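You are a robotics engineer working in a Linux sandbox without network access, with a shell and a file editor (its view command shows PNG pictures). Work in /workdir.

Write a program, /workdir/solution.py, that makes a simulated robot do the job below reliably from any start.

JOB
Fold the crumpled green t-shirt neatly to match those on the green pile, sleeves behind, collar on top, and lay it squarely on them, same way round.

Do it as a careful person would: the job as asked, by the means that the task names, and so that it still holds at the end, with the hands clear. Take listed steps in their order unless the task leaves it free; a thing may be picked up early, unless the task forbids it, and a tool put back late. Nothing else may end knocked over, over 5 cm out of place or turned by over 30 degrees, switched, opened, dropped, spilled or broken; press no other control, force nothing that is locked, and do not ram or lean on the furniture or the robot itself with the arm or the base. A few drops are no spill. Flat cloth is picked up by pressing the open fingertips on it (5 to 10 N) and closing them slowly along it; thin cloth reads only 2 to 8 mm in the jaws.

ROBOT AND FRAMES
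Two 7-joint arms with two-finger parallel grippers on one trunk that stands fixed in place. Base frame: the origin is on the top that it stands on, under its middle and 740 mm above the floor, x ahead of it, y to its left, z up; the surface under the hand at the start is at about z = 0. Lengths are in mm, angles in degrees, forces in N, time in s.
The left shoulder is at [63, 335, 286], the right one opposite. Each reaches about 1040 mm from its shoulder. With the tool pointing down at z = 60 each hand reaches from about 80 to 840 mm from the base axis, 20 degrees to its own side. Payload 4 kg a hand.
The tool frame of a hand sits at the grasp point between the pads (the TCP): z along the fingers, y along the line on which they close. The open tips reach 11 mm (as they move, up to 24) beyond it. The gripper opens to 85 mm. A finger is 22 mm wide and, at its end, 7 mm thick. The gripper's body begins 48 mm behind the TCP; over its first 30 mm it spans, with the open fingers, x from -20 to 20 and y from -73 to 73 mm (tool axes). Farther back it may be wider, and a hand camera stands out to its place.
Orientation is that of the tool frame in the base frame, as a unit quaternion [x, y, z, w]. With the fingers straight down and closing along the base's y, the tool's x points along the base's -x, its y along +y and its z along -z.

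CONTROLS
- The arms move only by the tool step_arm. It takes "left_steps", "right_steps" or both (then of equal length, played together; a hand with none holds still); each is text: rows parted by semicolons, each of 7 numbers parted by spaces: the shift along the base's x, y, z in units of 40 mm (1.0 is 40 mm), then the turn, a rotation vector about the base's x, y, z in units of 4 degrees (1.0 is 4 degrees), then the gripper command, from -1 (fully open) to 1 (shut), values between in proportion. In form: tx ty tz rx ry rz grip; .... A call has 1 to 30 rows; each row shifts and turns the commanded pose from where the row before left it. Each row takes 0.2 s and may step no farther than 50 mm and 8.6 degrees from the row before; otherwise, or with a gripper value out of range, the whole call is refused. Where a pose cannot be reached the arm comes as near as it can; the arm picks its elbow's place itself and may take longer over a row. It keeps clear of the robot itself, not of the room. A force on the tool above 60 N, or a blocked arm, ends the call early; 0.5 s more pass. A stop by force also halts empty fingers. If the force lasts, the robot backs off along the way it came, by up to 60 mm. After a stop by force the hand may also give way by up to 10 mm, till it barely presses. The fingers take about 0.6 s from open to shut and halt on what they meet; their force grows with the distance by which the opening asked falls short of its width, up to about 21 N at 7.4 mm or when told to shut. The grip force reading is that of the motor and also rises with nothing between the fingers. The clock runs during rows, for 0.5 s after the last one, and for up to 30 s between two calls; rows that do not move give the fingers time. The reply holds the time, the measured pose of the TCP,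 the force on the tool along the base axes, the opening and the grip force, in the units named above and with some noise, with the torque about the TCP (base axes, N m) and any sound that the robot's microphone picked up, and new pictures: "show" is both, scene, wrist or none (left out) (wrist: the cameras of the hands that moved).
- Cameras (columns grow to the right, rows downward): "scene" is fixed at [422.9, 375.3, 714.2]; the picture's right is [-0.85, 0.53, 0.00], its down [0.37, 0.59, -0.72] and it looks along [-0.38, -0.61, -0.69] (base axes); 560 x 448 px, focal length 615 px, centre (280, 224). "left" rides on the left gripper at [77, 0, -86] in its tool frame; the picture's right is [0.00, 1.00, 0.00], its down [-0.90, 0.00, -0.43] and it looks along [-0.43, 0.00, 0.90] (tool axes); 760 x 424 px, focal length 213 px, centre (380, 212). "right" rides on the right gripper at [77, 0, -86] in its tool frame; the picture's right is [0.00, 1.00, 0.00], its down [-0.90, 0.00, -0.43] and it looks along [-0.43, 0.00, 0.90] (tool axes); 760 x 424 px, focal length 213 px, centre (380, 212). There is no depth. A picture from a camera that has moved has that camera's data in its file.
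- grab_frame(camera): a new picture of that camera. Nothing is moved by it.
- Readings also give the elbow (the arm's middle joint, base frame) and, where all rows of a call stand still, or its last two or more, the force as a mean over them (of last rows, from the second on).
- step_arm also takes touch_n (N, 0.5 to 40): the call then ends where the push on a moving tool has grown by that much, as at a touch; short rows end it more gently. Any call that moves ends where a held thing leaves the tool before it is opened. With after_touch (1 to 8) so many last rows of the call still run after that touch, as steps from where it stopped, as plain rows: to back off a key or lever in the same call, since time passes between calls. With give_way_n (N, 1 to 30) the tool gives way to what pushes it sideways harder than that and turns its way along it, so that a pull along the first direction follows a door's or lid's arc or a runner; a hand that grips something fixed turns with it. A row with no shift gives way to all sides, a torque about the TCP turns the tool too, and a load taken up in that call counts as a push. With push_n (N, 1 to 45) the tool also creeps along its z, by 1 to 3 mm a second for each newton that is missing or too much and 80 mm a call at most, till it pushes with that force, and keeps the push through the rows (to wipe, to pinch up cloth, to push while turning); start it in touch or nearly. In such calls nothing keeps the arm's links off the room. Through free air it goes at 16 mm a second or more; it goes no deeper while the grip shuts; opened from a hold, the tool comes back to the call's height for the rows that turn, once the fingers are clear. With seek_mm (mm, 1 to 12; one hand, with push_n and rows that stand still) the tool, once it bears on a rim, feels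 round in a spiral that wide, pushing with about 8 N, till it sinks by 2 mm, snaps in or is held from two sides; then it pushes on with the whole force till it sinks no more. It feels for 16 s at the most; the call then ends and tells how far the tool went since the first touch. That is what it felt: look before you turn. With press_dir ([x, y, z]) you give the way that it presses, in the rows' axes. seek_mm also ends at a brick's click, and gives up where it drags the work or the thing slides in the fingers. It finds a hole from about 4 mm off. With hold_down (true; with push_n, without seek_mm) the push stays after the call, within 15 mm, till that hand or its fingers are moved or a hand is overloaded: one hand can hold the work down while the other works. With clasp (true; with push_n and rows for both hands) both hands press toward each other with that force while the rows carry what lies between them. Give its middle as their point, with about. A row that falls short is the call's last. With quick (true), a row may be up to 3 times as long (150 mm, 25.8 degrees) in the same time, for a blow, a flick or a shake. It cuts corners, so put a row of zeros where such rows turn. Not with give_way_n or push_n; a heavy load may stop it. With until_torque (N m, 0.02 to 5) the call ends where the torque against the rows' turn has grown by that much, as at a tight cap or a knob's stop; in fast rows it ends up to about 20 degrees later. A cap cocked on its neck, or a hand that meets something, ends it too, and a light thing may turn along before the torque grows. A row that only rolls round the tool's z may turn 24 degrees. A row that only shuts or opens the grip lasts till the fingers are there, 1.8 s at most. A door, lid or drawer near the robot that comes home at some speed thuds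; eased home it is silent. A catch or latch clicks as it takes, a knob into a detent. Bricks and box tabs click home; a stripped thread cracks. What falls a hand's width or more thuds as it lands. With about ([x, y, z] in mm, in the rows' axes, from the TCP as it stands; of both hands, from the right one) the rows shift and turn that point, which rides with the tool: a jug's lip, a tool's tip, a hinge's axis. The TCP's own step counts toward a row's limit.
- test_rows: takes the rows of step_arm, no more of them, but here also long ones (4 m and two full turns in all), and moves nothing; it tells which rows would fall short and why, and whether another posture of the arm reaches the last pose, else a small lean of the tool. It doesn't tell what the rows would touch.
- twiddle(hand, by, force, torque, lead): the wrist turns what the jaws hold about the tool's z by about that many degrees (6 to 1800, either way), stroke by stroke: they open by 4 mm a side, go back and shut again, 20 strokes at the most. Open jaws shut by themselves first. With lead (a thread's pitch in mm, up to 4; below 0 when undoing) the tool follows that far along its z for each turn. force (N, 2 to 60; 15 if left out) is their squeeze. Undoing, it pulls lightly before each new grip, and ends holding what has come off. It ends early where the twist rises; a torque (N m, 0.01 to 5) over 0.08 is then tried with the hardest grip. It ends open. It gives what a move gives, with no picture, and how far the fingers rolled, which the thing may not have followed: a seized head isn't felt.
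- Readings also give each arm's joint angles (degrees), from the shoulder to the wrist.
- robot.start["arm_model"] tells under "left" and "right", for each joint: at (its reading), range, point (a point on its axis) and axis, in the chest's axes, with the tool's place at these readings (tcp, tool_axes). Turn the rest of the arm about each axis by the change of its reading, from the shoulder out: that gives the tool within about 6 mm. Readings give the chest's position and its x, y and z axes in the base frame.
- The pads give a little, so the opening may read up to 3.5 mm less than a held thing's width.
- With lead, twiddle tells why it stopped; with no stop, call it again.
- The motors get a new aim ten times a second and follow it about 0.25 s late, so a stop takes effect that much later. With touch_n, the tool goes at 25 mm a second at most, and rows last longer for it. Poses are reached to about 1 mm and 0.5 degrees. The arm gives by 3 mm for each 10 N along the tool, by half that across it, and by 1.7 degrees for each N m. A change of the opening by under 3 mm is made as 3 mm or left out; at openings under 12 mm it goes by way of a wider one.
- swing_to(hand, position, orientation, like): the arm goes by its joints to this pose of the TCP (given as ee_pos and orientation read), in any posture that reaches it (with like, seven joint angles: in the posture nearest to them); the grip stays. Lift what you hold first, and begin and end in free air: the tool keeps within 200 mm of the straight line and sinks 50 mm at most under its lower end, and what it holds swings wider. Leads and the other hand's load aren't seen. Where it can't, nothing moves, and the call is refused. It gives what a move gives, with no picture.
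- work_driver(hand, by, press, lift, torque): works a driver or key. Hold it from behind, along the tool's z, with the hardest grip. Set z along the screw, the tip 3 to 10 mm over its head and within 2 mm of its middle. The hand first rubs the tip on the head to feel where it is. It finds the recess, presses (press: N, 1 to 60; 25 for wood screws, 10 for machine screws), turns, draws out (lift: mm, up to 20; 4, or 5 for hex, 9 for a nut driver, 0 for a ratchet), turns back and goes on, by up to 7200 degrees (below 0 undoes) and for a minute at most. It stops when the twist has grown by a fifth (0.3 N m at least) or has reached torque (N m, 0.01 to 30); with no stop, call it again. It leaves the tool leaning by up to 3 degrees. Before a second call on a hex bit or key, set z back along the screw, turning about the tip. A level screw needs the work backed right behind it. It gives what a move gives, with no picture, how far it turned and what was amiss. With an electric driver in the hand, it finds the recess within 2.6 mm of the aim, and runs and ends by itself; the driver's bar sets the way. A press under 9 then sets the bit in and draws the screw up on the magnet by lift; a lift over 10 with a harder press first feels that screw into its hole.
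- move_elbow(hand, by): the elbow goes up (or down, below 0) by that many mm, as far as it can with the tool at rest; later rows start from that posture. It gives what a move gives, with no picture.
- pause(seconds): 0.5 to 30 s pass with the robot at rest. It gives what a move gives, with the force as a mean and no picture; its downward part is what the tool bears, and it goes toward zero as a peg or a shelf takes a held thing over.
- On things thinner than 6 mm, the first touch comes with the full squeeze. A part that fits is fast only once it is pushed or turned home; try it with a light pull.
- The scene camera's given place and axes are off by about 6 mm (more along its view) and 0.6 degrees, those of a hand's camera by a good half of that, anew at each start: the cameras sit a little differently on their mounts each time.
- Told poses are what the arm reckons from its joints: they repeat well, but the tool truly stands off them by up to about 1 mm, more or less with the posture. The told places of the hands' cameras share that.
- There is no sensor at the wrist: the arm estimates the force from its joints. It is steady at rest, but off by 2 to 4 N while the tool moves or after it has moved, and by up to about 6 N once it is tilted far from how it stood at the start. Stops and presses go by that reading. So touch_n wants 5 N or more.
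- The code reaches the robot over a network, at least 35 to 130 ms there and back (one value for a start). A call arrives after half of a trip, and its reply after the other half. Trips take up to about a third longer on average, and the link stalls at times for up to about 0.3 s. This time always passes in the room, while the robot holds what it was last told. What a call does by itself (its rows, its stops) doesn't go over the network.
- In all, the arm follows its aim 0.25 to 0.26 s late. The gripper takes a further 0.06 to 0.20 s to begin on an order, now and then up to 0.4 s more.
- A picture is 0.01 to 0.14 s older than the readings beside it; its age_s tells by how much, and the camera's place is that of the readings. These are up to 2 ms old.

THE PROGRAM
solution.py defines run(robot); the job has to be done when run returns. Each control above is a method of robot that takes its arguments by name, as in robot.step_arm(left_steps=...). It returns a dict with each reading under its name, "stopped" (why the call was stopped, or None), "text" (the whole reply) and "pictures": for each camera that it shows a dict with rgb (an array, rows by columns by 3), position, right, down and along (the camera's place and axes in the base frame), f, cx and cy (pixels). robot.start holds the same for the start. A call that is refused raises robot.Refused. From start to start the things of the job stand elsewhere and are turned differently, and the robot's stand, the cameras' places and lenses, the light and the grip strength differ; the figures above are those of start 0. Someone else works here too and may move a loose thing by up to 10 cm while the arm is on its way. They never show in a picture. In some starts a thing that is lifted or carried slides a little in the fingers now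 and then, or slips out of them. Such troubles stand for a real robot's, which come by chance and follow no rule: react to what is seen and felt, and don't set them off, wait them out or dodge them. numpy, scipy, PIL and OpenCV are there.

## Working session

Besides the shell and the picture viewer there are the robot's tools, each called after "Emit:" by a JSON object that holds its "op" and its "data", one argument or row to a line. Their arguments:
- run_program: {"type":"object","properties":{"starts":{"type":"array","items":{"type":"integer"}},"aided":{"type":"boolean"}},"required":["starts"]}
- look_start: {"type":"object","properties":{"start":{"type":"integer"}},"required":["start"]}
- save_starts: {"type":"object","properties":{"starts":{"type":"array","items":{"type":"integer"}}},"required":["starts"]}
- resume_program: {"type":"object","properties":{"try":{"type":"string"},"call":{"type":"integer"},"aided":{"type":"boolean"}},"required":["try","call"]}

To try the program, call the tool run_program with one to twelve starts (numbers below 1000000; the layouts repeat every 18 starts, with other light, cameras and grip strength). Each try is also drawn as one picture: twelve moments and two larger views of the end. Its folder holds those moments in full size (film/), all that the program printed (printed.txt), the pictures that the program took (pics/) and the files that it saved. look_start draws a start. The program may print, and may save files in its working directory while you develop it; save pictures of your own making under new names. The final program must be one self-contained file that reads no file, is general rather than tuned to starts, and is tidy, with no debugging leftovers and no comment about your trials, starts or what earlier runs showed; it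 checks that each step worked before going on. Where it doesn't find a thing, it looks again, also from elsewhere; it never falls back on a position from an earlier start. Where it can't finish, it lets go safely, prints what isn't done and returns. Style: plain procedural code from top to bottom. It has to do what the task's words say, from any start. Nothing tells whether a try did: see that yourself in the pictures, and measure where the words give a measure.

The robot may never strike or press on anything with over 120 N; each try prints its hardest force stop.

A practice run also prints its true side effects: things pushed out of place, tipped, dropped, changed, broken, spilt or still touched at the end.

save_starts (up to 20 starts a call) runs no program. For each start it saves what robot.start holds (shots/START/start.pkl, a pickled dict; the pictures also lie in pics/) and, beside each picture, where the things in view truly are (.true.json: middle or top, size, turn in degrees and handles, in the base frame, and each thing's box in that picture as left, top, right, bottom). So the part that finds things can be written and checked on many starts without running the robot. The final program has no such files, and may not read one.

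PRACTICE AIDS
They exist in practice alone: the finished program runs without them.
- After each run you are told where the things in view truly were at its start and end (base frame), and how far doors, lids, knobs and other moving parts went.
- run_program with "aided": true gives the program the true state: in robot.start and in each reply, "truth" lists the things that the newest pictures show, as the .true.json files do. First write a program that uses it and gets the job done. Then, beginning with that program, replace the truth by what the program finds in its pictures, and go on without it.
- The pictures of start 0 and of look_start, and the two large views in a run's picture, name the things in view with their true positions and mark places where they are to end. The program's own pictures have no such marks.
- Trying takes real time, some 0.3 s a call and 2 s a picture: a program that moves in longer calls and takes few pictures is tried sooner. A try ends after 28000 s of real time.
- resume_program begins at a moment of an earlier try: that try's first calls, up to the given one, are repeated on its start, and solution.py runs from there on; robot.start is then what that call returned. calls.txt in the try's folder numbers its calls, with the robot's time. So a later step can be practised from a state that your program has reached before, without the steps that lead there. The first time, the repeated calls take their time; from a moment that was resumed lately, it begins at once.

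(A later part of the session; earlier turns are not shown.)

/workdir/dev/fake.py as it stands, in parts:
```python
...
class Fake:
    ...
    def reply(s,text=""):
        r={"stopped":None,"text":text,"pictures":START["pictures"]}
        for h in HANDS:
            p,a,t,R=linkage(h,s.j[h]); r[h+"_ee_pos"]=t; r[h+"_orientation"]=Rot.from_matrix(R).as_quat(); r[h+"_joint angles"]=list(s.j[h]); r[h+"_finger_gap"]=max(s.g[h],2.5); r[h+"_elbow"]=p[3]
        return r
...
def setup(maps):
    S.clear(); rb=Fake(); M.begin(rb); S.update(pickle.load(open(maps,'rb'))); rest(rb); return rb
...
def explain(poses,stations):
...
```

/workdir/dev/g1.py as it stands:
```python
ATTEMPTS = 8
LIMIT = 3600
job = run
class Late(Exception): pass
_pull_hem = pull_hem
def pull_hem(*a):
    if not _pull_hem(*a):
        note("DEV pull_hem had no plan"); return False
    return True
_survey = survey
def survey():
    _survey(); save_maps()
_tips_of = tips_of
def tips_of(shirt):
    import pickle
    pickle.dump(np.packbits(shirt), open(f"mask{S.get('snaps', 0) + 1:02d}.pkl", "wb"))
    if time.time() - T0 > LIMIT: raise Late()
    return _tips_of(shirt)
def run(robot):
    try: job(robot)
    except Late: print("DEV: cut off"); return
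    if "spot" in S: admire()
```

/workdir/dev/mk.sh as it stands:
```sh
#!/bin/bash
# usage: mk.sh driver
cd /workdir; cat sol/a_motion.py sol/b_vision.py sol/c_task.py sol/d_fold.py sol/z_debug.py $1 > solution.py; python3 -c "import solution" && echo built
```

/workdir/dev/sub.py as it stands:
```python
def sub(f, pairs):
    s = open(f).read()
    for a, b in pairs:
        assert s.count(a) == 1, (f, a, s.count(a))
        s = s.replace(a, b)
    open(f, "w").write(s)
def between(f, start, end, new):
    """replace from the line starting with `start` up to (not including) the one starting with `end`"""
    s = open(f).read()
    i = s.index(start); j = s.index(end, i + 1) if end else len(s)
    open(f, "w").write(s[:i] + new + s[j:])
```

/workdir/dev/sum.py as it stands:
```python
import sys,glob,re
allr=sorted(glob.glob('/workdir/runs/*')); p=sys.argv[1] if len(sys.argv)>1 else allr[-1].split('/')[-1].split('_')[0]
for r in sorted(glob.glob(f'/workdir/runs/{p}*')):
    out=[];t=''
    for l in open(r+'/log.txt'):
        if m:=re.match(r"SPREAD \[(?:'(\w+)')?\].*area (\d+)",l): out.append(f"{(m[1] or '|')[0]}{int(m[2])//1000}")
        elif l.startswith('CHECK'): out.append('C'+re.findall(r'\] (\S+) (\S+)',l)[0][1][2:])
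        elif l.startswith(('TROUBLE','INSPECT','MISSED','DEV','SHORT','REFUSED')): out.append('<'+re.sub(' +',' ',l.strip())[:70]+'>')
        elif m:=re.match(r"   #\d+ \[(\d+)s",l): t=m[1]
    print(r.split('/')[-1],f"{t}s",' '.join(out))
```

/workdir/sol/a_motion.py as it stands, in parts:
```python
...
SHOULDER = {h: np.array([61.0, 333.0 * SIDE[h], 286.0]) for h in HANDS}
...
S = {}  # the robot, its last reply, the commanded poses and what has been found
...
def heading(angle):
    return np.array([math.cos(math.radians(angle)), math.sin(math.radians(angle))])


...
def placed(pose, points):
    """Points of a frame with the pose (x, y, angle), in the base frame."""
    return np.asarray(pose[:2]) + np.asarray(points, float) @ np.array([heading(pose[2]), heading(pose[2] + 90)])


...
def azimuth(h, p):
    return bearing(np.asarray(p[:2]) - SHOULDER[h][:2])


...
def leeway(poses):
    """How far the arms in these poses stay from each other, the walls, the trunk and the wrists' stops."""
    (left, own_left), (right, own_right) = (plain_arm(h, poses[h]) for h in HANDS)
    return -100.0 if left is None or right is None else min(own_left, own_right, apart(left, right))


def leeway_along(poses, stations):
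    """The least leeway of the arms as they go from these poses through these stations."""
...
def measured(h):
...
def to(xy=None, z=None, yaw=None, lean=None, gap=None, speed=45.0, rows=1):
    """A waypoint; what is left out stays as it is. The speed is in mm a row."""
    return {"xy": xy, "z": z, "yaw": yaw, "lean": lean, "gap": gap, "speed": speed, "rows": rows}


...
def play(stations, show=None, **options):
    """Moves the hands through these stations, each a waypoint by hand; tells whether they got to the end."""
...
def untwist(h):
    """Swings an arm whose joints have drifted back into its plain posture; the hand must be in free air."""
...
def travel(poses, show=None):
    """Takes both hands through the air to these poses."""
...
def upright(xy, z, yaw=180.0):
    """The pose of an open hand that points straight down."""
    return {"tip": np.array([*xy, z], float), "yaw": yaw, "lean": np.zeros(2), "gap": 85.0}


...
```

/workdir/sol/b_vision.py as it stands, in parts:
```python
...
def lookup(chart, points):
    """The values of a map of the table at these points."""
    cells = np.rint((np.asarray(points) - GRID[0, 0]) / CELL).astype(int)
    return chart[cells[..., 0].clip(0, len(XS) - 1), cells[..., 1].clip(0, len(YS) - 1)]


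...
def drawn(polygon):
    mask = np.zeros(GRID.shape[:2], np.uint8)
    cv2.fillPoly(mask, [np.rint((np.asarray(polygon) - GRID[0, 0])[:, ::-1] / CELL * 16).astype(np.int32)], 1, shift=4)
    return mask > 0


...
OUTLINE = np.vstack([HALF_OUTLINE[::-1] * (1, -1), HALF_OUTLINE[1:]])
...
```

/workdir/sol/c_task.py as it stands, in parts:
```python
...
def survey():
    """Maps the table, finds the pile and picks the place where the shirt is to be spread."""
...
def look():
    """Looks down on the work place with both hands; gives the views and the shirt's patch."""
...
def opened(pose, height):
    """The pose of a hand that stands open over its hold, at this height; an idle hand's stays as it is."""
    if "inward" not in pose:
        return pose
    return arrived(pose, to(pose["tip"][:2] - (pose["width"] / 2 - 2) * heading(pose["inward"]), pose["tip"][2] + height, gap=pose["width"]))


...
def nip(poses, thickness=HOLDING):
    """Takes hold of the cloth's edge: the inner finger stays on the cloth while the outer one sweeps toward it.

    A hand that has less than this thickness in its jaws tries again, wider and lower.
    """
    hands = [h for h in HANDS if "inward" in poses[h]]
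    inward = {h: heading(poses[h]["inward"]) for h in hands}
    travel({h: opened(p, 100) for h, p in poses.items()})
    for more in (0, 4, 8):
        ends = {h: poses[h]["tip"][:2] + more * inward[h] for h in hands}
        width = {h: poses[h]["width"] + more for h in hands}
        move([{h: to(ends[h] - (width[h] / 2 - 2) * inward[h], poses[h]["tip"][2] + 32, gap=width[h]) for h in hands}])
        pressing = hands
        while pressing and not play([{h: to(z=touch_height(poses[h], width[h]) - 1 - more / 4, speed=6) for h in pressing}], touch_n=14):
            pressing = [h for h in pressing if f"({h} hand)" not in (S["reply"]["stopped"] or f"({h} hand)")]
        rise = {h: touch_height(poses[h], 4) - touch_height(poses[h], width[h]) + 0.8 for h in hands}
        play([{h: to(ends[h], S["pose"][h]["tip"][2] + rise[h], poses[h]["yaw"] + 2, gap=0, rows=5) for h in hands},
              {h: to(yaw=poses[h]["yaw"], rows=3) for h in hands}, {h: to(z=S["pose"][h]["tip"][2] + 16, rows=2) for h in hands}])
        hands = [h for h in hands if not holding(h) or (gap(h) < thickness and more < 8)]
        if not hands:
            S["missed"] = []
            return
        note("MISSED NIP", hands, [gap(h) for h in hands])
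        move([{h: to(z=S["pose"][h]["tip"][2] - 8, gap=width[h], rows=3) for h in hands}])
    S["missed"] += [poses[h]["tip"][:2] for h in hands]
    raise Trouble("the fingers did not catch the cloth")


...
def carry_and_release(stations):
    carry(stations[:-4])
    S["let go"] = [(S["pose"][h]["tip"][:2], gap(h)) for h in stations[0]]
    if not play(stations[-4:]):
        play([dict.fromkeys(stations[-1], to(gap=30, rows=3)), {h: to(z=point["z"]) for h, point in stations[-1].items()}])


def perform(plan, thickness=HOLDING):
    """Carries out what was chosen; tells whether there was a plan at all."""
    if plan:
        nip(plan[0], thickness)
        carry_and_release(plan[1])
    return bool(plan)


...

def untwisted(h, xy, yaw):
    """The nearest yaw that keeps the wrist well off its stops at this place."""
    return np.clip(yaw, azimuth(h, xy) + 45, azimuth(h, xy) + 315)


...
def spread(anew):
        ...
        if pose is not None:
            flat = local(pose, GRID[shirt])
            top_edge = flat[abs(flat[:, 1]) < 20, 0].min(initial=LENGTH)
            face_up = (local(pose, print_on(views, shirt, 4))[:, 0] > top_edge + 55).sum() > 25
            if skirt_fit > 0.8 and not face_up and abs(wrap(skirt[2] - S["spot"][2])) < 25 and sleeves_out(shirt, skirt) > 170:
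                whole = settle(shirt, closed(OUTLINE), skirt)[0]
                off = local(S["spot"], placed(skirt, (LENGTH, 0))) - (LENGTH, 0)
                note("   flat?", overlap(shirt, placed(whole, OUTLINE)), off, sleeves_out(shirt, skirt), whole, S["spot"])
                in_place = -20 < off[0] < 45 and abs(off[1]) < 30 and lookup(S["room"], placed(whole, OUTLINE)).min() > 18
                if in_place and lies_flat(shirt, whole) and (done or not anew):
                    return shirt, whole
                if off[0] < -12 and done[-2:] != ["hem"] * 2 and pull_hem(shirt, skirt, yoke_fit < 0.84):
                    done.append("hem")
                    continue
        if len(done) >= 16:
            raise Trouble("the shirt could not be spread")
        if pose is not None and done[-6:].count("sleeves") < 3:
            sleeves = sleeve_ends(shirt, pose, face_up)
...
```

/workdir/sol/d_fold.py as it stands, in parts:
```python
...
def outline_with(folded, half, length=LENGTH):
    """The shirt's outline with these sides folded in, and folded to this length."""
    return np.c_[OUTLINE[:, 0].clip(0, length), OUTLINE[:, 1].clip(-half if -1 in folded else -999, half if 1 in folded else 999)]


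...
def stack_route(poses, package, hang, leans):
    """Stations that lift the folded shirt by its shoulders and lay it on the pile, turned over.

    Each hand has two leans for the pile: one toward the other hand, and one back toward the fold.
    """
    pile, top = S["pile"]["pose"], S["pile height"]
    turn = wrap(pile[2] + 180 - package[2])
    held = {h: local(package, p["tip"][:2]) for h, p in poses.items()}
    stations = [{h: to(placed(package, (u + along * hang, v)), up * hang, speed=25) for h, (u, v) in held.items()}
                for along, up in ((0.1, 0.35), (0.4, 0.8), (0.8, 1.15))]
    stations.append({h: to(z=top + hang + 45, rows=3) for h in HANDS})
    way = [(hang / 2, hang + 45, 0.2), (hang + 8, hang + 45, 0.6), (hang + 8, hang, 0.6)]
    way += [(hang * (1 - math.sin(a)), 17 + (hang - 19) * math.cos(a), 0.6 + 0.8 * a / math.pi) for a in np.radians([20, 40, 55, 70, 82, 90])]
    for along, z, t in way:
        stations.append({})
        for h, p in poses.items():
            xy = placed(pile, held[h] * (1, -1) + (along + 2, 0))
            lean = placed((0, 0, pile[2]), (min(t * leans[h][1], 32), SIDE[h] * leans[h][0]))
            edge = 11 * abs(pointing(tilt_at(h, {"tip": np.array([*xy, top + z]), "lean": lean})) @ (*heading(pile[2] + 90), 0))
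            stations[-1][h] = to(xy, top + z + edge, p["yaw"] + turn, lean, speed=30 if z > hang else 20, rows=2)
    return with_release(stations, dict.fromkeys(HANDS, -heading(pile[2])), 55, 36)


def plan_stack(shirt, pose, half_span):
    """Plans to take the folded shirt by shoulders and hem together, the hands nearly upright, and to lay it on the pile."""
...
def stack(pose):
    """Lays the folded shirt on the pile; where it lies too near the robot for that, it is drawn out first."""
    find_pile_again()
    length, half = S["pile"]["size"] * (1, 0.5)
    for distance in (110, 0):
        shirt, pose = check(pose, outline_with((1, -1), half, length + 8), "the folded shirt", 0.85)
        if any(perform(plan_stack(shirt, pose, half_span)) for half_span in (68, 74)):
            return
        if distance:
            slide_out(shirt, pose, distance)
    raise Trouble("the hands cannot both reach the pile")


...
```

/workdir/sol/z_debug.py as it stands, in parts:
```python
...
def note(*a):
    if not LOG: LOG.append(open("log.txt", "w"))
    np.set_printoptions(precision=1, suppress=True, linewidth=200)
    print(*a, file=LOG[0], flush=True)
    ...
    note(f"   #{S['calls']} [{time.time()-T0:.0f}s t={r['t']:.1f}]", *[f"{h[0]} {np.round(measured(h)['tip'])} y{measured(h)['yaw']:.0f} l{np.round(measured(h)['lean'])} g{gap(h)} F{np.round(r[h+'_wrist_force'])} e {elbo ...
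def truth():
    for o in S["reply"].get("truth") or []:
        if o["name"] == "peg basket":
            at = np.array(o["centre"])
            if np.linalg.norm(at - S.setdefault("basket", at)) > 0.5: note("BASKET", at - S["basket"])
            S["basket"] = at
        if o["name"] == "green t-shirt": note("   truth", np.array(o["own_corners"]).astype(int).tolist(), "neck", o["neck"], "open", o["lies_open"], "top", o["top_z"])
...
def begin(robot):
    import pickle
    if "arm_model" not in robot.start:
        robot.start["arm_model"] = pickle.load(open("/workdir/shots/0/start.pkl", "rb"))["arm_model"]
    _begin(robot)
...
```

```bash
cd /workdir; dev/mk.sh dev/g1.py; cd dev; cat > t24.py <<'E'
from fake import *
import collections
rb=setup('../runs/066_start115/maps.pkl'); S["pile"]["pose"]=np.array([282,-633,float(sys.argv[1])]); S["pile height"]=60
print(S["spot"],[lookup(S["walls"],(x,-700)) for x in (200,300,400)],S["model"]["right"]["range"].T)
pose=np.array([323.8,-214.4,float(sys.argv[2])])
M.choose=lambda choices,route,variants: (choices,route,variants)
choices,route,variants=plan_stack(drawn(placed(pose,outline_with([1,-1],88,207))),pose,68)
res=[]
for held in choices:
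    a=leeway({h: opened(p, 60) for h, p in held.items()})
    for v in variants:
        res.append((min(a+5,leeway_along(held,route(held,v))),a,held,v))
res.sort(key=lambda r:-r[0])
seen=set()
for r,a,held,v in res:
    k=tuple(round(p["yaw"]/180-.5) for p in held.values())
    if k in seen: continue
    seen.add(k); print(round(r),round(a),[(round(p["yaw"]),p["lean"]) for p in held.values()],v)
    if len(seen)<4: explain(held,route(held,v)[3:13:2])
E
timeout 500 python3 t24.py 182.5 -3.4
```

```text
built
[ 204. -212.    0.] [np.float64(127.0), np.float64(127.0), np.float64(127.0)] [[-175. -126. -175.    2. -175. -117. -175.]
 [ 175.  126.  175.  145.  175.  117.  175.]]
8 26 [(252, array([ 5., -2.])), (267, array([ 5., 10.]))] {'left': (22, 28), 'right': (0, 28)}
     l [ 402. -151.    0.] y252 l[ 5. -2.] wall 220 trunk 158 tw 87 | r [ 394. -287.    0.] y267 l[ 5. 10.] wall 241 trunk 211 tw 183 | apart 18
     l [ 402. -151.  239.] y252 l[ 5. -2.] wall 202 trunk 157 tw 87 | r [ 394. -287.  239.] y267 l[ 5. 10.] wall 223 trunk 225 tw 183 | apart 18
     l [ 164. -570.  247.] y258 l[-13. -47.] wall 233 trunk 65 tw 18 | r [ 170. -706.  239.] y272 l[-17.  -1.] wall 61 trunk 252 tw 8 | apart 42
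     l [ 218. -568.  193.] y258 l[-14. -46.] wall 237 trunk 93 tw 25 | r [ 224. -704.  186.] y272 l[-19.  -1.] wall 63 trunk 261 tw 23 | apart 62
     l [ 282. -565.  152.] y258 l[-16. -51.] wall 239 trunk 120 tw 33 | r [ 288. -701.  143.] y272 l[-24.  -1.] wall 67 trunk 262 tw 38 | apart 66
     l [ 305. -564.  102.] y258 l[-17. -55.] wall 233 trunk 132 tw 35 | r [ 311. -700.   93.] y272 l[-27.  -1.] wall 67 trunk 262 tw 44 | apart 69
2 19 [(87, array([ 5., -0.])), (87, array([ 5., 10.]))] {'left': (22, 28), 'right': (0, 28)}
     l [ 402. -151.    0.] y87 l[ 5. -0.] wall 231 trunk 156 tw 263 | r [ 394. -287.    0.] y87 l[ 5. 10.] wall 241 trunk 211 tw 137 | apart 19
     l [ 402. -151.  239.] y87 l[ 5. -0.] wall 213 trunk 156 tw 263 | r [ 394. -287.  239.] y87 l[ 5. 10.] wall 223 trunk 225 tw 137 | apart 19
     l [ 164. -570.  247.] y92 l[-13. -47.] wall 233 trunk 65 tw 332 | r [ 170. -706.  239.] y92 l[-17.  -1.] wall 2 trunk 262 tw 312 | apart 42
     l [ 218. -568.  193.] y92 l[-14. -46.] wall 237 trunk 93 tw 325 | r [ 224. -704.  186.] y92 l[-19.  -1.] wall 4 trunk 262 tw 297 | apart 92
     l [ 282. -565.  152.] y92 l[-16. -51.] wall 239 trunk 120 tw 317 | r [ 288. -701.  143.] y92 l[-24.  -1.] wall 8 trunk 262 tw 282 | apart 101
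     l [ 305. -564.  102.] y92 l[-17. -55.] wall 233 trunk 132 tw 315 | r [ 311. -700.   93.] y92 l[-27.  -1.] wall 8 trunk 262 tw 276 | apart 102
2 60 [(252, array([ 5., -2.])), (87, array([ 5., -0.]))] {'left': (22, 28), 'right': (0, 28)}
     l [ 402. -151.    0.] y252 l[ 5. -2.] wall 220 trunk 158 tw 87 | r [ 394. -287.    0.] y87 l[ 5. -0.] wall 239 trunk 211 tw 137 | apart 51
     l [ 402. -151.  239.] y252 l[ 5. -2.] wall 202 trunk 157 tw 87 | r [ 394. -287.  239.] y87 l[ 5. -0.] wall 221 trunk 228 tw 137 | apart 51
     l [ 164. -570.  247.] y258 l[-13. -47.] wall 233 trunk 65 tw 18 | r [ 170. -706.  239.] y92 l[-17.  -1.] wall 2 trunk 262 tw 312 | apart 42
     l [ 218. -568.  193.] y258 l[-14. -46.] wall 237 trunk 93 tw 25 | r [ 224. -704.  186.] y92 l[-19.  -1.] wall 4 trunk 262 tw 297 | apart 92
     l [ 282. -565.  152.] y258 l[-16. -51.] wall 239 trunk 120 tw 33 | r [ 288. -701.  143.] y92 l[-24.  -1.] wall 8 trunk 262 tw 282 | apart 101
     l [ 305. -564.  102.] y258 l[-17. -55.] wall 233 trunk 132 tw 35 | r [ 311. -700.   93.] y92 l[-27.  -1.] wall 8 trunk 262 tw 276 | apart 102
-22 -17 [(72, array([  2., -11.])), (267, array([ 5., 10.]))] {'left': (10, 28), 'right': (10, 28)}
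```

```bash
cd /workdir; grep -v "^   #" runs/066_start113/log.txt | cut -c1-200 | grep -B14 -A2 "cannot reach"; grep -v "^   #" runs/066_start125/log.txt | cut -c1-200 | grep -B8 "TROUBLE"; python3 dev/sum.py 066 | cut -c1-330
```

```text
   flat? 0.8260360962566845 [-78.9   5.6] 213.34379316461911 [160.1  23.7   2.8] [236.  36.   0.]
pull_hem {'left': array([537.1, 161.2]), 'right': array([545.5, -70.7])} True
   chosen 4 -34 35 [(92, array([-2.5, -0.1])), (92, array([-2.5, -0.1]))]
   truth [[665, 153, 3], [665, -133, 3], [369, -207, 12], [361, 221, 12]] neck [294.0, -1.0, 2.0] open 0.96 top 19.0
SPREAD ['hem'] [279.3   3.1  -0.4] skirt 1.0 [279.8  12.9  -0.7] yoke 0.88 [279.3   3.1  -0.4] area 113916 [2.5, 1.5]
   flat? 0.9471653807447166 [ 43.8 -27.9] 214.33954288609345 [279.1   6.7   0.1] [236.  36.   0.]
   flat 0.947 0.87 376
   chosen 36 -31 34 [(180, array([15. , -2.5])), (360, array([11. , -2.5]))]
   truth [[657, 31, 21], [666, -132, 3], [368, -206, 12], [362, -18, 28]] neck [296.0, 2.0, 2.0] open 0.74 top 34.0
CHECK a side fold [281.1   8.   -1.3] 0.85 0.931 50:-137/85 110:-214/85 180:-142/86 250:-136/88 310:-133/89 370:-132/86 u 10/386
   chosen 24 -17 23 [(-1, array([0.1, 2.5])), (359, array([0.1, 2.5]))]
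   truth [[658, 28, 20], [665, -43, 13], [377, 41, 32], [369, -5, 17]] neck [296.0, 4.0, 2.0] open 0.55 top 32.0
CHECK a side fold [284.9  14.   -2.6] 0.96 0.949 50:-86/86 110:-87/89 180:-88/86 250:-87/87 310:-88/88 370:-86/85 u 7/387
   no plan 0 64
TROUBLE the hands cannot reach the edge that is to be folded
   truth [[658, 28, 20], [665, -43, 13], [377, 41, 32], [369, -5, 17]] neck [296.0, 4.0, 2.0] open 0.55 top 32.0
   truth [[658, 28, 20], [665, -43, 13], [377, 41, 32], [369, -5, 17]] neck [296.0, 4.0, 2.0] open 0.55 top 32.0
   chosen 4 -11 11 [(89, array([-2.5,  0. ])), (89, array([-2.5,  0. ]))]
   truth [[652, 77, 13], [653, -204, 3], [362, -300, 10], [362, 140, 7]] neck [282.0, -78.0, 2.0] open 0.98 top 17.0
SPREAD ['hem'] [268.9 -76.4   2. ] skirt 0.98 [266.5 -67.1   0.1] yoke 0.94 [268.9 -76.4   2. ] area 115104 [2.9, 2.6]
   flat? 0.9537520064205457 [ 6.5 -6.6] 216.98312057983804 [266.4 -72.7   0.7] [260. -60.   0.]
   flat 0.954 1.0 376
   chosen 36 -32 33 [(361, array([ 0. , -2.5])), (1, array([ 0. , -2.5]))]
   truth [[655, -72, 16], [653, -202, 3], [364, -297, 10], [394, -177, 12]] neck [286.0, -74.0, 2.0] open 0.68 top 25.0
CHECK a side fold [272.8 -76.8  -1.9] 0.62 0.852 50:-127/61 110:-218/67 180:-131/75 250:-125/81 310:-121/85 370:-115/89 u 4/383
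TROUBLE a side fold did not come out right
066_start108 3611s |23 d38 d37 o43 d42 d38 o86 d37 o59 o71 o51 d33 d32 o58 o68 h101 <TROUBLE the shirt could not be spread> |101 s95 h104 s90 h103 s92 h104 o53 o69 h100 s93 h102 s98 h102 s95 h106
066_start109 3681s |23 d49 d45 o34 d34 d41 o61 o74 h106 s96 h106 s98 h109 s99 h108 o59 o75 h107 <TROUBLE the shirt could not be spread> |107 s99 h109 s100 h109 s98 h107 o100 h109 s98 h109 s99 h109 s103 h110 o57
066_start110 3640s |25 d41 d40 o65 o75 h107 d47 o88 h111 s89 h112 s101 h111 s96 h112 C895 C965 C915 C908 <INSPECT 76 52 10 536> <TROUBLE the shirt does not lie face up on the pile> |32 d42 d53 o60 o44 d31 d39 <MISSED NIP ['right'] [0.0]> o62 o73 h103
066_start111 1369s |25 d52 d47 o79 h103 s95 h114 C934 C939 C929 C943 C95 <INSPECT 77 54 548 531 overhang 13 shift [ 3. -9.] creased 0.0>
066_start112 1582s |26 d47 d44 o81 h111 s106 h116 <REFUSED it found no way there; nothing moved> C934 <REFUSED it found no way there; nothing moved> C969 <MISSED NIP ['right'] [1.7]> <REFUSED it found no way there; nothing moved> C944 <REFUSED it found no way there; nothing moved> <REFUSED it found no way there; nothing moved> C
066_start113 3876s |25 d39 d39 o81 h111 s103 h115 s101 h115 s100 h116 o63 o77 h107 s106 h112 s95 h112 <TROUBLE the shirt could not be spread> |112 s99 h113 C931 C949 <TROUBLE the hands cannot reach the edge that is to be folded> |64 d35 d40 o59 o75 h106 s100 h111 s103 h114 C926 C954 C924 C94 <INSPECT 83 58 534 546 overhang 14 sh
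066_start114 2239s |26 d37 d39 o87 o67 o80 h111 d48 o80 s78 h112 s103 h118 C94 C937 C94 C937 <INSPECT 92 66 464 484 overhang 7 shift [-6.8 -4.1] creased 0.0>
066_start115 3333s |25 d41 d46 o72 o77 h108 s101 h114 C939 C967 C952 C95 C959 <TROUBLE the hands cannot both reach the pile> |34 d35 d50 s82 h113 C924 C94 C942 C955 C959 <TROUBLE the hands cannot both reach the pile> |34 d41 d64 o73 o78 h107 s96 h111 C907 C92 C919 C914 C918 <INSPECT 83 48 528 531 overhang 1 shift [-1.8 -8.8] cre
066_start120 2281s |28 d45 d62 o60 o65 o79 h106 d54 o67 o77 h108 s90 h110 s104 h113 C913 C95 C95 C949 C949 <INSPECT 84 56 504 534 overhang 9 shift [ -5.4 -12.1] creased 0.0>
066_start123 1927s |26 d36 d37 o68 o78 h108 d45 o78 o82 h111 C901 C965 C955 C941 C958 <INSPECT 93 62 533 546 overhang 11 shift [-20.3 -10.6] creased 0.0>
066_start124 2395s |25 d47 d44 o56 o70 o81 h102 d54 o66 o79 h108 s98 h114 C926 C939 C957 C944 C943 <INSPECT 88 53 493 541 overhang 9 shift [-17.9 -0.9] creased 0.0>
066_start125 3506s |24 d46 d64 o64 o76 h110 d44 o80 s75 h104 s100 h115 C852 <TROUBLE a side fold did not come out right> |79 o56 o73 o55 d41 d52 o40 d45 d45 o62 o78 h111 s96 h114 <MISSED NIP ['left'] [0.0]> C946 C917 C895 C886 <INSPECT 86 59 498 485 overhang 11 shift [-2.5 3.3] creased 0.0>
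```

```bash
cd /workdir; python3 - <<'E'
import sys; sys.path.insert(0,'dev')
from sub import *
sub('sol/c_task.py',[('''def untwisted(h, xy, yaw):
    """The nearest yaw that keeps the wrist well off its stops at this place."""
    return np.clip(yaw, azimuth(h, xy) + 45, azimuth(h, xy) + 315)
''','''def untwisted(h, xy, yaw, most=135):
    """The nearest yaw that twists the wrist by no more than so much at this place."""
    return np.clip(yaw, azimuth(h, xy) + 180 - most, azimuth(h, xy) + 180 + most)
'''),
('''                in_place = -20 < off[0] < 45 and abs(off[1]) < 30 and lookup(S["room"], placed(whole, OUTLINE)).min() > 18
''','''                rim = placed(whole, OUTLINE)
                in_place = -20 < off[0] < 45 and abs(off[1]) < 30 and lookup(S["room"], rim).min() > 18 and lookup(S["walls"], rim).min() > 80
'''),
('''        width = {h: poses[h]["width"] + more for h in hands}''','''        width = {h: poses[h]["width"] + 1.75 * more for h in hands}'''),
])
sub('sol/d_fold.py',[('''top + z + edge, p["yaw"] + turn, lean,''','''top + z + edge, untwisted(h, xy, p["yaw"] + turn, 157), lean,'''),
('''perform(plan_stack(shirt, pose, half_span))''','''perform(plan_stack(shirt, pose, half_span), 4.5)''')])
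E
dev/mk.sh dev/g1.py; cd dev; timeout 300 python3 t24.py 182.5 -3.4 | grep -v "^   "; cat > t25.py <<'E'
from fake import *
rb=setup('../runs/066_start112/maps.pkl'); h='right'
for r,z,l in itertools.product((330,400,460),(200,260),(20,35,50)):
    rb.j[h]=np.array([56,35,114,81,146,-110,-131.]); S["reply"]=rb.reply(); S["pose"][h]=dict(measured(h),gap=85.)
    out=heading(azimuth(h,S["pose"][h]["tip"])); y0=S["pose"][h]["yaw"]
    try: ok=play([{h:to(SHOULDER[h][:2]+r*out,z,lean=l*out)}])
    except Trouble as e: print(e); continue
    print(r,z,l,ok,round(y0),rb.j[h])
E
python3 t25.py
```

```text
built
[ 204. -212.    0.] [np.float64(127.0), np.float64(127.0), np.float64(127.0)] [[-175. -126. -175.    2. -175. -117. -175.]
 [ 175.  126.  175.  145.  175.  117.  175.]]
26 38 [(267, array([  4., -10.])), (267, array([ 5., 10.]))] {'left': (22, 28), 'right': (0, 28)}
2 19 [(87, array([ 5., -0.])), (87, array([ 5., 10.]))] {'left': (22, 28), 'right': (0, 28)}
2 48 [(267, array([ 5., -0.])), (87, array([ 5., -0.]))] {'left': (22, 28), 'right': (0, 28)}
-22 -17 [(72, array([  2., -11.])), (267, array([ 5., 10.]))] {'left': (10, 28), 'right': (10, 28)}
330 200 20 True 180 [  72.   42.  123.  133.  126.  -68. -105.]
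330 200 35 True 180 [ 78.  40. 131. 143. 117. -61. -94.]
330 200 50 True 180 [ 78.  39. 131. 143. 117. -61. -93.]
330 260 20 True 180 [  76.   41.  132.  125.  133.  -77. -111.]
330 260 35 True 180 [ 85.  42. 146. 138. 123. -69. -97.]
330 260 50 True 180 [ 87.  42. 150. 142. 120. -67. -92.]
400 200 20 True 180 [  62.   44.  109.  124.  120.  -68. -110.]
400 200 35 True 180 [ 70.  40. 116. 140. 103. -56. -91.]
400 200 50 True 180 [ 70.  38. 115. 143.  97. -55. -84.]
400 260 20 True 180 [  65.   41.  117.  116.  127.  -76. -116.]
400 260 35 True 180 [  76.   40.  128.  131.  114.  -65. -102.]
SHORT {'right': array([ 460., -361.,  260.])} ['out of reach']
400 260 50 False 180 [ 81.  40. 134. 143. 101. -59. -87.]
460 200 20 True 180 [  54.   47.  101.  115.  116.  -70. -114.]
460 200 35 True 180 [ 61.  43. 104. 131.  99. -57. -96.]
460 200 50 True 180 [ 60.  41. 102. 144.  74. -57. -71.]
460 260 20 True 180 [  56.   43.  107.  108.  123.  -77. -120.]
460 260 35 True 180 [  67.   41.  115.  124.  110.  -63. -106.]
SHORT {'right': array([ 520., -366.,  260.])} ['out of reach']
460 260 50 False 180 [ 72.  39. 117. 140.  86. -55. -81.]
```

```bash
cd /workdir; python3 - <<'E'
import sys; sys.path.insert(0,'dev')
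from sub import *
sub('sol/c_task.py',[('''{h: to(z=point["z"]) for h, point in stations[-1].items()}])
''','''{h: to(z=point["z"]) for h, point in stations[-1].items()}])
    for h in stations[0]:
        if abs(S["reply"][h + "_joint angles"][4]) > 100:  # a wrist that has flipped over can be swung back only while it is nearly straight
            play([{h: to(z=S["pose"][h]["tip"][2] + 40)}])
            untwist(h)
''')])
E
cat > dev/x_flip.py <<'E'
def run(robot):
    begin(robot); survey(); look()
    for dy, l in ((0, 26), (-20, 32), (20, 32)):
        travel({"left": upright((563, -69), 100, 1), "right": dict(upright((322, -9 + dy), 100, 181), lean=np.array([15., -3]))})
        st = [{"left": to((563, y + 0), z, lean=ll), "right": to((320, y2 + dy), z, lean=lr, speed=25)} for y, y2, z, ll, lr in (
            (-81, -22, 35, (0, -2), (15, -2)), (-120, -130, 95, (8, 5), (8, 8)), (-174, -236, 35, (19, 14), (1, l)),
            (-177, -239, 35, (19, 14), (1, l)), (-201, -263, 37, (19, 14), (1, l)), (-201, -263, 60, (15, 8), (1, .7 * l)), (-201, -263, 100, (11, 1), (1, .4 * l)))]
        global carry
        carry = move
        carry_and_release(st)
        look()
E
dev/mk.sh dev/x_flip.py
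```

```text
built
```

Emit:
{"op": "run_program", "data": {
  "starts": [112,115],
  "aided": true
}}

```text
start 112: the program ran to its end; ended at 91 s after 24 calls; force stops 0; side effects: none; picture: runs/068_start112/film.png
truly, at the start (base frame, mm): green t-shirt middle [207.0, -274.0, 22.0], its own corners (two of the hem, then the upper outer ends) [[143.0, -309.0, 17.0], [152.0, -278.0, 2.0], [205.0, -303.0, 1.0], [174.0, -163.0, 1.0]], the middle of its top edge [245.0, -265.0, 4.0], 23% lying open; folded purple t-shirt middle [554.0, -496.0, 30.0], turned -89.0 degrees; folded purple t-shirt middle [560.0, -502.0, 10.0], turned -91.0 degrees; folded green t-shirt middle [284.0, -632.0, 51.0], turned -90.0 degrees; folded green t-shirt middle [279.0, -631.0, 30.0], turned -89.0 degrees; folded green t-shirt middle [285.0, -637.0, 10.0], turned -91.0 degrees; peg basket middle [575.0, 60.0, 25.0], turned -90.0 degrees
truly, at the end (base frame, mm): green t-shirt middle [207.0, -274.0, 22.0], its own corners (two of the hem, then the upper outer ends) [[143.0, -309.0, 17.0], [152.0, -278.0, 2.0], [205.0, -303.0, 1.0], [174.0, -163.0, 1.0]], the middle of its top edge [245.0, -265.0, 4.0], 23% lying open; folded purple t-shirt middle [554.0, -496.0, 30.0], turned -89.0 degrees

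start 115: the program ran to its end; ended at 92 s after 24 calls; force stops 0; side effects: none; picture: runs/068_start115/film.png
truly, at the start (base frame, mm): green t-shirt middle [235.0, -288.0, 22.0], its own corners (two of the hem, then the upper outer ends) [[192.0, -347.0, 17.0], [186.0, -315.0, 2.0], [245.0, -315.0, 1.0], [157.0, -202.0, 1.0]], the middle of its top edge [264.0, -264.0, 4.0], 23% lying open; peg basket middle [575.0, 60.0, 25.0], turned -90.0 degrees; folded purple t-shirt middle [554.0, -496.0, 30.0], turned -89.0 degrees; folded purple t-shirt middle [560.0, -502.0, 10.0], turned -91.0 degrees; folded green t-shirt middle [284.0, -632.0, 51.0], turned -90.0 degrees; folded green t-shirt middle [279.0, -631.0, 30.0], turned -89.0 degrees; folded green t-shirt middle [285.0, -637.0, 10.0], turned -91.0 degrees
truly, at the end (base frame, mm): green t-shirt middle [235.0, -291.0, 21.0], its own corners (two of the hem, then the upper outer ends) [[190.0, -347.0, 16.0], [186.0, -315.0, 1.0], [245.0, -316.0, 1.0], [158.0, -201.0, 1.0]], the middle of its top edge [267.0, -267.0, 4.0], 24% lying open; folded purple t-shirt middle [554.0, -496.0, 30.0], turned -89.0 degrees
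```

```bash
cd /workdir; for n in 112 115; do grep -v truth runs/068_start$n/log.txt | sed 's/\] l .*| r/] r/' | cut -c1-150; done
```

```text
   #1 [2s t=1.3] r [ 460. -506.  235.] y0 l[0. 0.] g85.1 F[0. 0. 0.] e -72 j 4 22 40 92 -15 71 -141 |
   #2 [5s t=3.5] r [ 460. -506.  290.] y59 l[0. 0.] g85.1 F[ 0. -1. -2.] e -43 j -4 18 28 85 -9 79 -88 |
   #3 [8s t=5.8] r [ 460. -506.  345.] y121 l[10.  0.] g85.1 F[-0. -3. -2.] e -16 j -12 10 19 86 -9 77 -28 |
   #4 [10s t=8.0] r [ 460. -506.  400.] y180 l[25.  0.] g85.1 F[-0. -3. -2.] e 4 j -17 -1 17 91 -15 69 37 |
   #5 [13s t=10.0] r [ 460. -506.  400.] y180 l[ 0. -0.] g85.1 F[-0. -1. -0.] e -18 j -14 17 16 64 -5 99 28 |
mount errors 852 [-0.9  0.3 -1.2  0.  -0.3 -0.3  2.  -2.3 -0.5 -0.7 -0.5 -0.1]
   #6 [22s t=17.1] r [ 291. -589.  290.] y180 l[ 0. -0.] g85.1 F[ 0.  0. -0.] e -11 j -28 6 23 100 -2 75 51 |
   #7 [24s t=18.3] r [ 291. -680.  290.] y180 l[0. 0.] g85.1 F[-0.  1. -2.] e -34 j -37 16 26 88 -7 78 64 |
   #8 [26s t=20.2] r [ 290. -680.  290.] y180 l[-0.  0.] g85.1 F[ 0.  0. -2.] e 4 j -56 16 1 87 0 78 57 |
print height 55 0.9908410002838437
pile 55 (array([ 283., -634., -180.]), array([196., 178.]))
spot [ 204. -212.    0.] 27
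   #9 [32s t=25.2] r [ 400. -362.  400.] y180 l[ 0. -0.] g85.1 F[-0. -1. -2.] e 11 j -22 4 -18 81 1 95 4 |
   #10 [39s t=32.0] r [323.  -9. 100.] y181 l[15. -3.] g85.1 F[-1. -3. -1.] e 110 j 34 32 -40 114 49 50 -104 |
   #11 [43s t=35.5] r [ 320. -236.   35.] y181 l[ 1. 26.] g85.1 F[ 1.  2. -0.] e 206 j -52 48 -58 140 53 17 -46 |
   #12 [45s t=37.0] r [ 321. -263.  101.] y181 l[ 1. 10.] g85.1 F[ 1. -1. -2.] e 188 j -53 33 -76 135 39 38 -49 |
   #13 [51s t=42.5] r [ 400. -362.  400.] y180 l[ 0. -0.] g85.1 F[-0. -1. -2.] e 157 j -66 26 -95 80 26 101 -24 |
   #14 [56s t=47.4] r [ 401. -361.  400.] y180 l[ 1. -0.] g85.1 F[-1. -1. -2.] e 6 j -12 4 -8 81 1 94 5 |
   #15 [62s t=53.1] r [320. -29. 100.] y181 l[15. -3.] g85.1 F[-0. -4.  0.] e 74 j 40 27 -28 118 42 43 -97 |
   #16 [65s t=56.6] r [ 319. -256.   35.] y181 l[ 1. 32.] g85.1 F[1. 0. 1.] e 225 j -63 54 -59 138 40 20 -24 |
   #17 [68s t=58.3] r [ 319. -284.  101.] y181 l[ 1. 13.] g85.1 F[-0.  0. -2.] e 175 j -60 31 -72 135 30 35 -33 |
   #18 [74s t=64.0] r [ 398. -363.  399.] y180 l[-0.  0.] g85.1 F[-0. -0. -2.] e 127 j -67 21 -88 80 20 99 -18 |
   #19 [78s t=68.6] r [ 398. -363.  399.] y180 l[-0. -0.] g85.1 F[ 0.  0. -2.] e 5 j -9 4 -4 81 0 95 6 |
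   #20 [84s t=75.2] r [322.  11. 100.] y181 l[15. -3.] g85.1 F[-0. -3. -0.] e 79 j 43 30 -29 111 42 46 -98 |
   #21 [86s t=78.5] r [ 320. -216.   35.] y181 l[ 1. 33.] g85.1 F[1. 1. 1.] e 215 j -54 53 -57 140 45 14 -35 |
   #22 [88s t=80.3] r [ 320. -244.  101.] y181 l[ 1. 13.] g85.1 F[ 0. -0. -1.] e 174 j -50 31 -72 135 33 33 -44 |
   #23 [94s t=85.8] r [ 400. -363.  399.] y180 l[-0.  1.] g85.1 F[ 0. -0. -3.] e 144 j -66 24 -92 79 23 100 -21 |
   #24 [99s t=90.6] r [ 400. -362.  400.] y180 l[-0.  0.] g85.1 F[ 1.  0. -2.] e 5 j -12 4 -6 81 0 95 6 |
   #1 [1s t=0.8] r [ 426. -469.  288.] y0 l[0. 0.] g85.1 F[-0. -0.  0.] e -63 j 17 14 49 93 -11 77 -146 |
   #2 [5s t=3.1] r [ 426. -469.  325.] y59 l[0. 0.] g85.1 F[ 2. -1. -3.] e -42 j 9 12 38 87 -8 83 -91 |
   #3 [7s t=5.3] r [ 425. -469.  363.] y121 l[10. -0.] g85.1 F[ 2. -0. -1.] e -8 j 5 3 32 90 -6 78 -32 |
   #4 [10s t=7.5] r [ 426. -469.  400.] y180 l[19.  2.] g85.1 F[ 2.  1. -2.] e 18 j 6 -4 34 92 -9 76 30 |
   #5 [12s t=8.8] r [ 426. -469.  400.] y180 l[0. 0.] g85.1 F[-0. -1. -2.] e -32 j 4 11 34 74 -6 97 28 |
mount errors 1018 [ 1.   3.4 -0.5  0.1 -0.1 -0.1 -0.1  5.8 -7.5  0.4  0.1 -0.2]
   #6 [21s t=15.4] r [ 290. -588.  290.] y180 l[-0. -0.] g85.1 F[ 2. -0. -2.] e -25 j -11 6 42 100 -4 76 54 |
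   #7 [23s t=17.2] r [ 290. -678.  290.] y180 l[-0. -0.] g85.1 F[ 2.  1. -3.] e -70 j -23 18 47 88 -13 79 71 |
   #8 [25s t=20.8] r [ 290. -678.  290.] y180 l[-0. -0.] g85.1 F[ 3. -1. -0.] e 1 j -55 15 2 87 0 78 57 |
print height 59 0.9871424972662933
pile 59 (array([ 282. , -630.9,  179.8]), array([194.3, 176.3]))
spot [ 204. -212.    0.] 30
   #9 [32s t=25.9] r [ 399. -362.  399.] y180 l[0. 0.] g85.1 F[ 2. -1.  0.] e 10 j -21 4 -17 81 1 95 4 |
   #10 [39s t=32.5] r [322. -10.  99.] y181 l[15. -3.] g85.1 F[ 0.  1. -3.] e 110 j 34 32 -40 114 49 49 -104 |
   #11 [43s t=35.8] r [ 319. -236.   34.] y181 l[ 1. 26.] g85.1 F[ 2.  1. -0.] e 206 j -52 48 -58 140 53 16 -46 |
   #12 [50s t=38.2] r [ 320. -263.  100.] y181 l[ 1. 10.] g85.1 F[ 2.  0. -1.] e 187 j -53 33 -75 135 39 37 -48 |
   #13 [55s t=43.6] r [ 400. -362.  399.] y180 l[0. 0.] g85.1 F[ 2.  2. -3.] e 155 j -66 25 -95 80 26 101 -24 |
   #14 [60s t=48.6] r [ 400. -362.  399.] y180 l[0. 0.] g85.1 F[ 2.  0. -2.] e 5 j -11 4 -6 81 0 95 6 |
   #15 [65s t=54.3] r [322. -29.  99.] y181 l[15. -3.] g85.1 F[ 1. -0. -1.] e 68 j 41 27 -26 118 41 42 -96 |
   #16 [69s t=57.6] r [ 320. -257.   35.] y181 l[ 1. 32.] g85.1 F[ 2.  2. -2.] e 225 j -63 54 -60 138 41 20 -24 |
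   #17 [76s t=59.4] r [ 321. -284.  100.] y181 l[ 1. 13.] g85.1 F[ 3. -0.  0.] e 170 j -59 30 -70 135 30 34 -32 |
   #18 [82s t=65.1] r [ 400. -363.  399.] y180 l[ 0. -0.] g85.1 F[ 2. -0. -1.] e 124 j -66 20 -87 80 20 99 -17 |
   #19 [86s t=69.7] r [ 400. -363.  399.] y180 l[-0. -0.] g85.1 F[ 2. -0. -4.] e 6 j -10 4 -5 81 0 95 5 |
   #20 [92s t=76.4] r [322.  10. 100.] y181 l[15. -3.] g85.1 F[ 3. -1. -2.] e 81 j 43 31 -29 111 42 47 -99 |
   #21 [96s t=79.6] r [ 319. -216.   35.] y181 l[ 1. 32.] g85.1 F[1. 0. 0.] e 215 j -54 52 -57 140 47 13 -37 |
   #22 [101s t=81.5] r [ 320. -244.  100.] y181 l[ 1. 13.] g85.1 F[ 3. -0. -2.] e 171 j -50 30 -71 135 32 33 -43 |
   #23 [107s t=86.9] r [ 399. -363.  399.] y180 l[0. 0.] g85.1 F[ 2.  0. -4.] e 143 j -67 23 -92 80 23 100 -21 |
   #24 [110s t=91.7] r [ 399. -363.  400.] y180 l[0. 0.] g85.1 F[ 2. -3. -0.] e 6 j -12 4 -7 81 0 95 5 |
```

```bash
cd /workdir; python3 - <<'E'
import sys; sys.path.insert(0,'dev')
from sub import *
sub('sol/z_debug.py',[('''def truth():
''','''def truth():
    if not S["reply"].get("truth"): note("   look")
''')])
E
dev/mk.sh dev/g1.py; rm -rf dev/sol_069; cp -r sol dev/sol_069
```

```text
built
```

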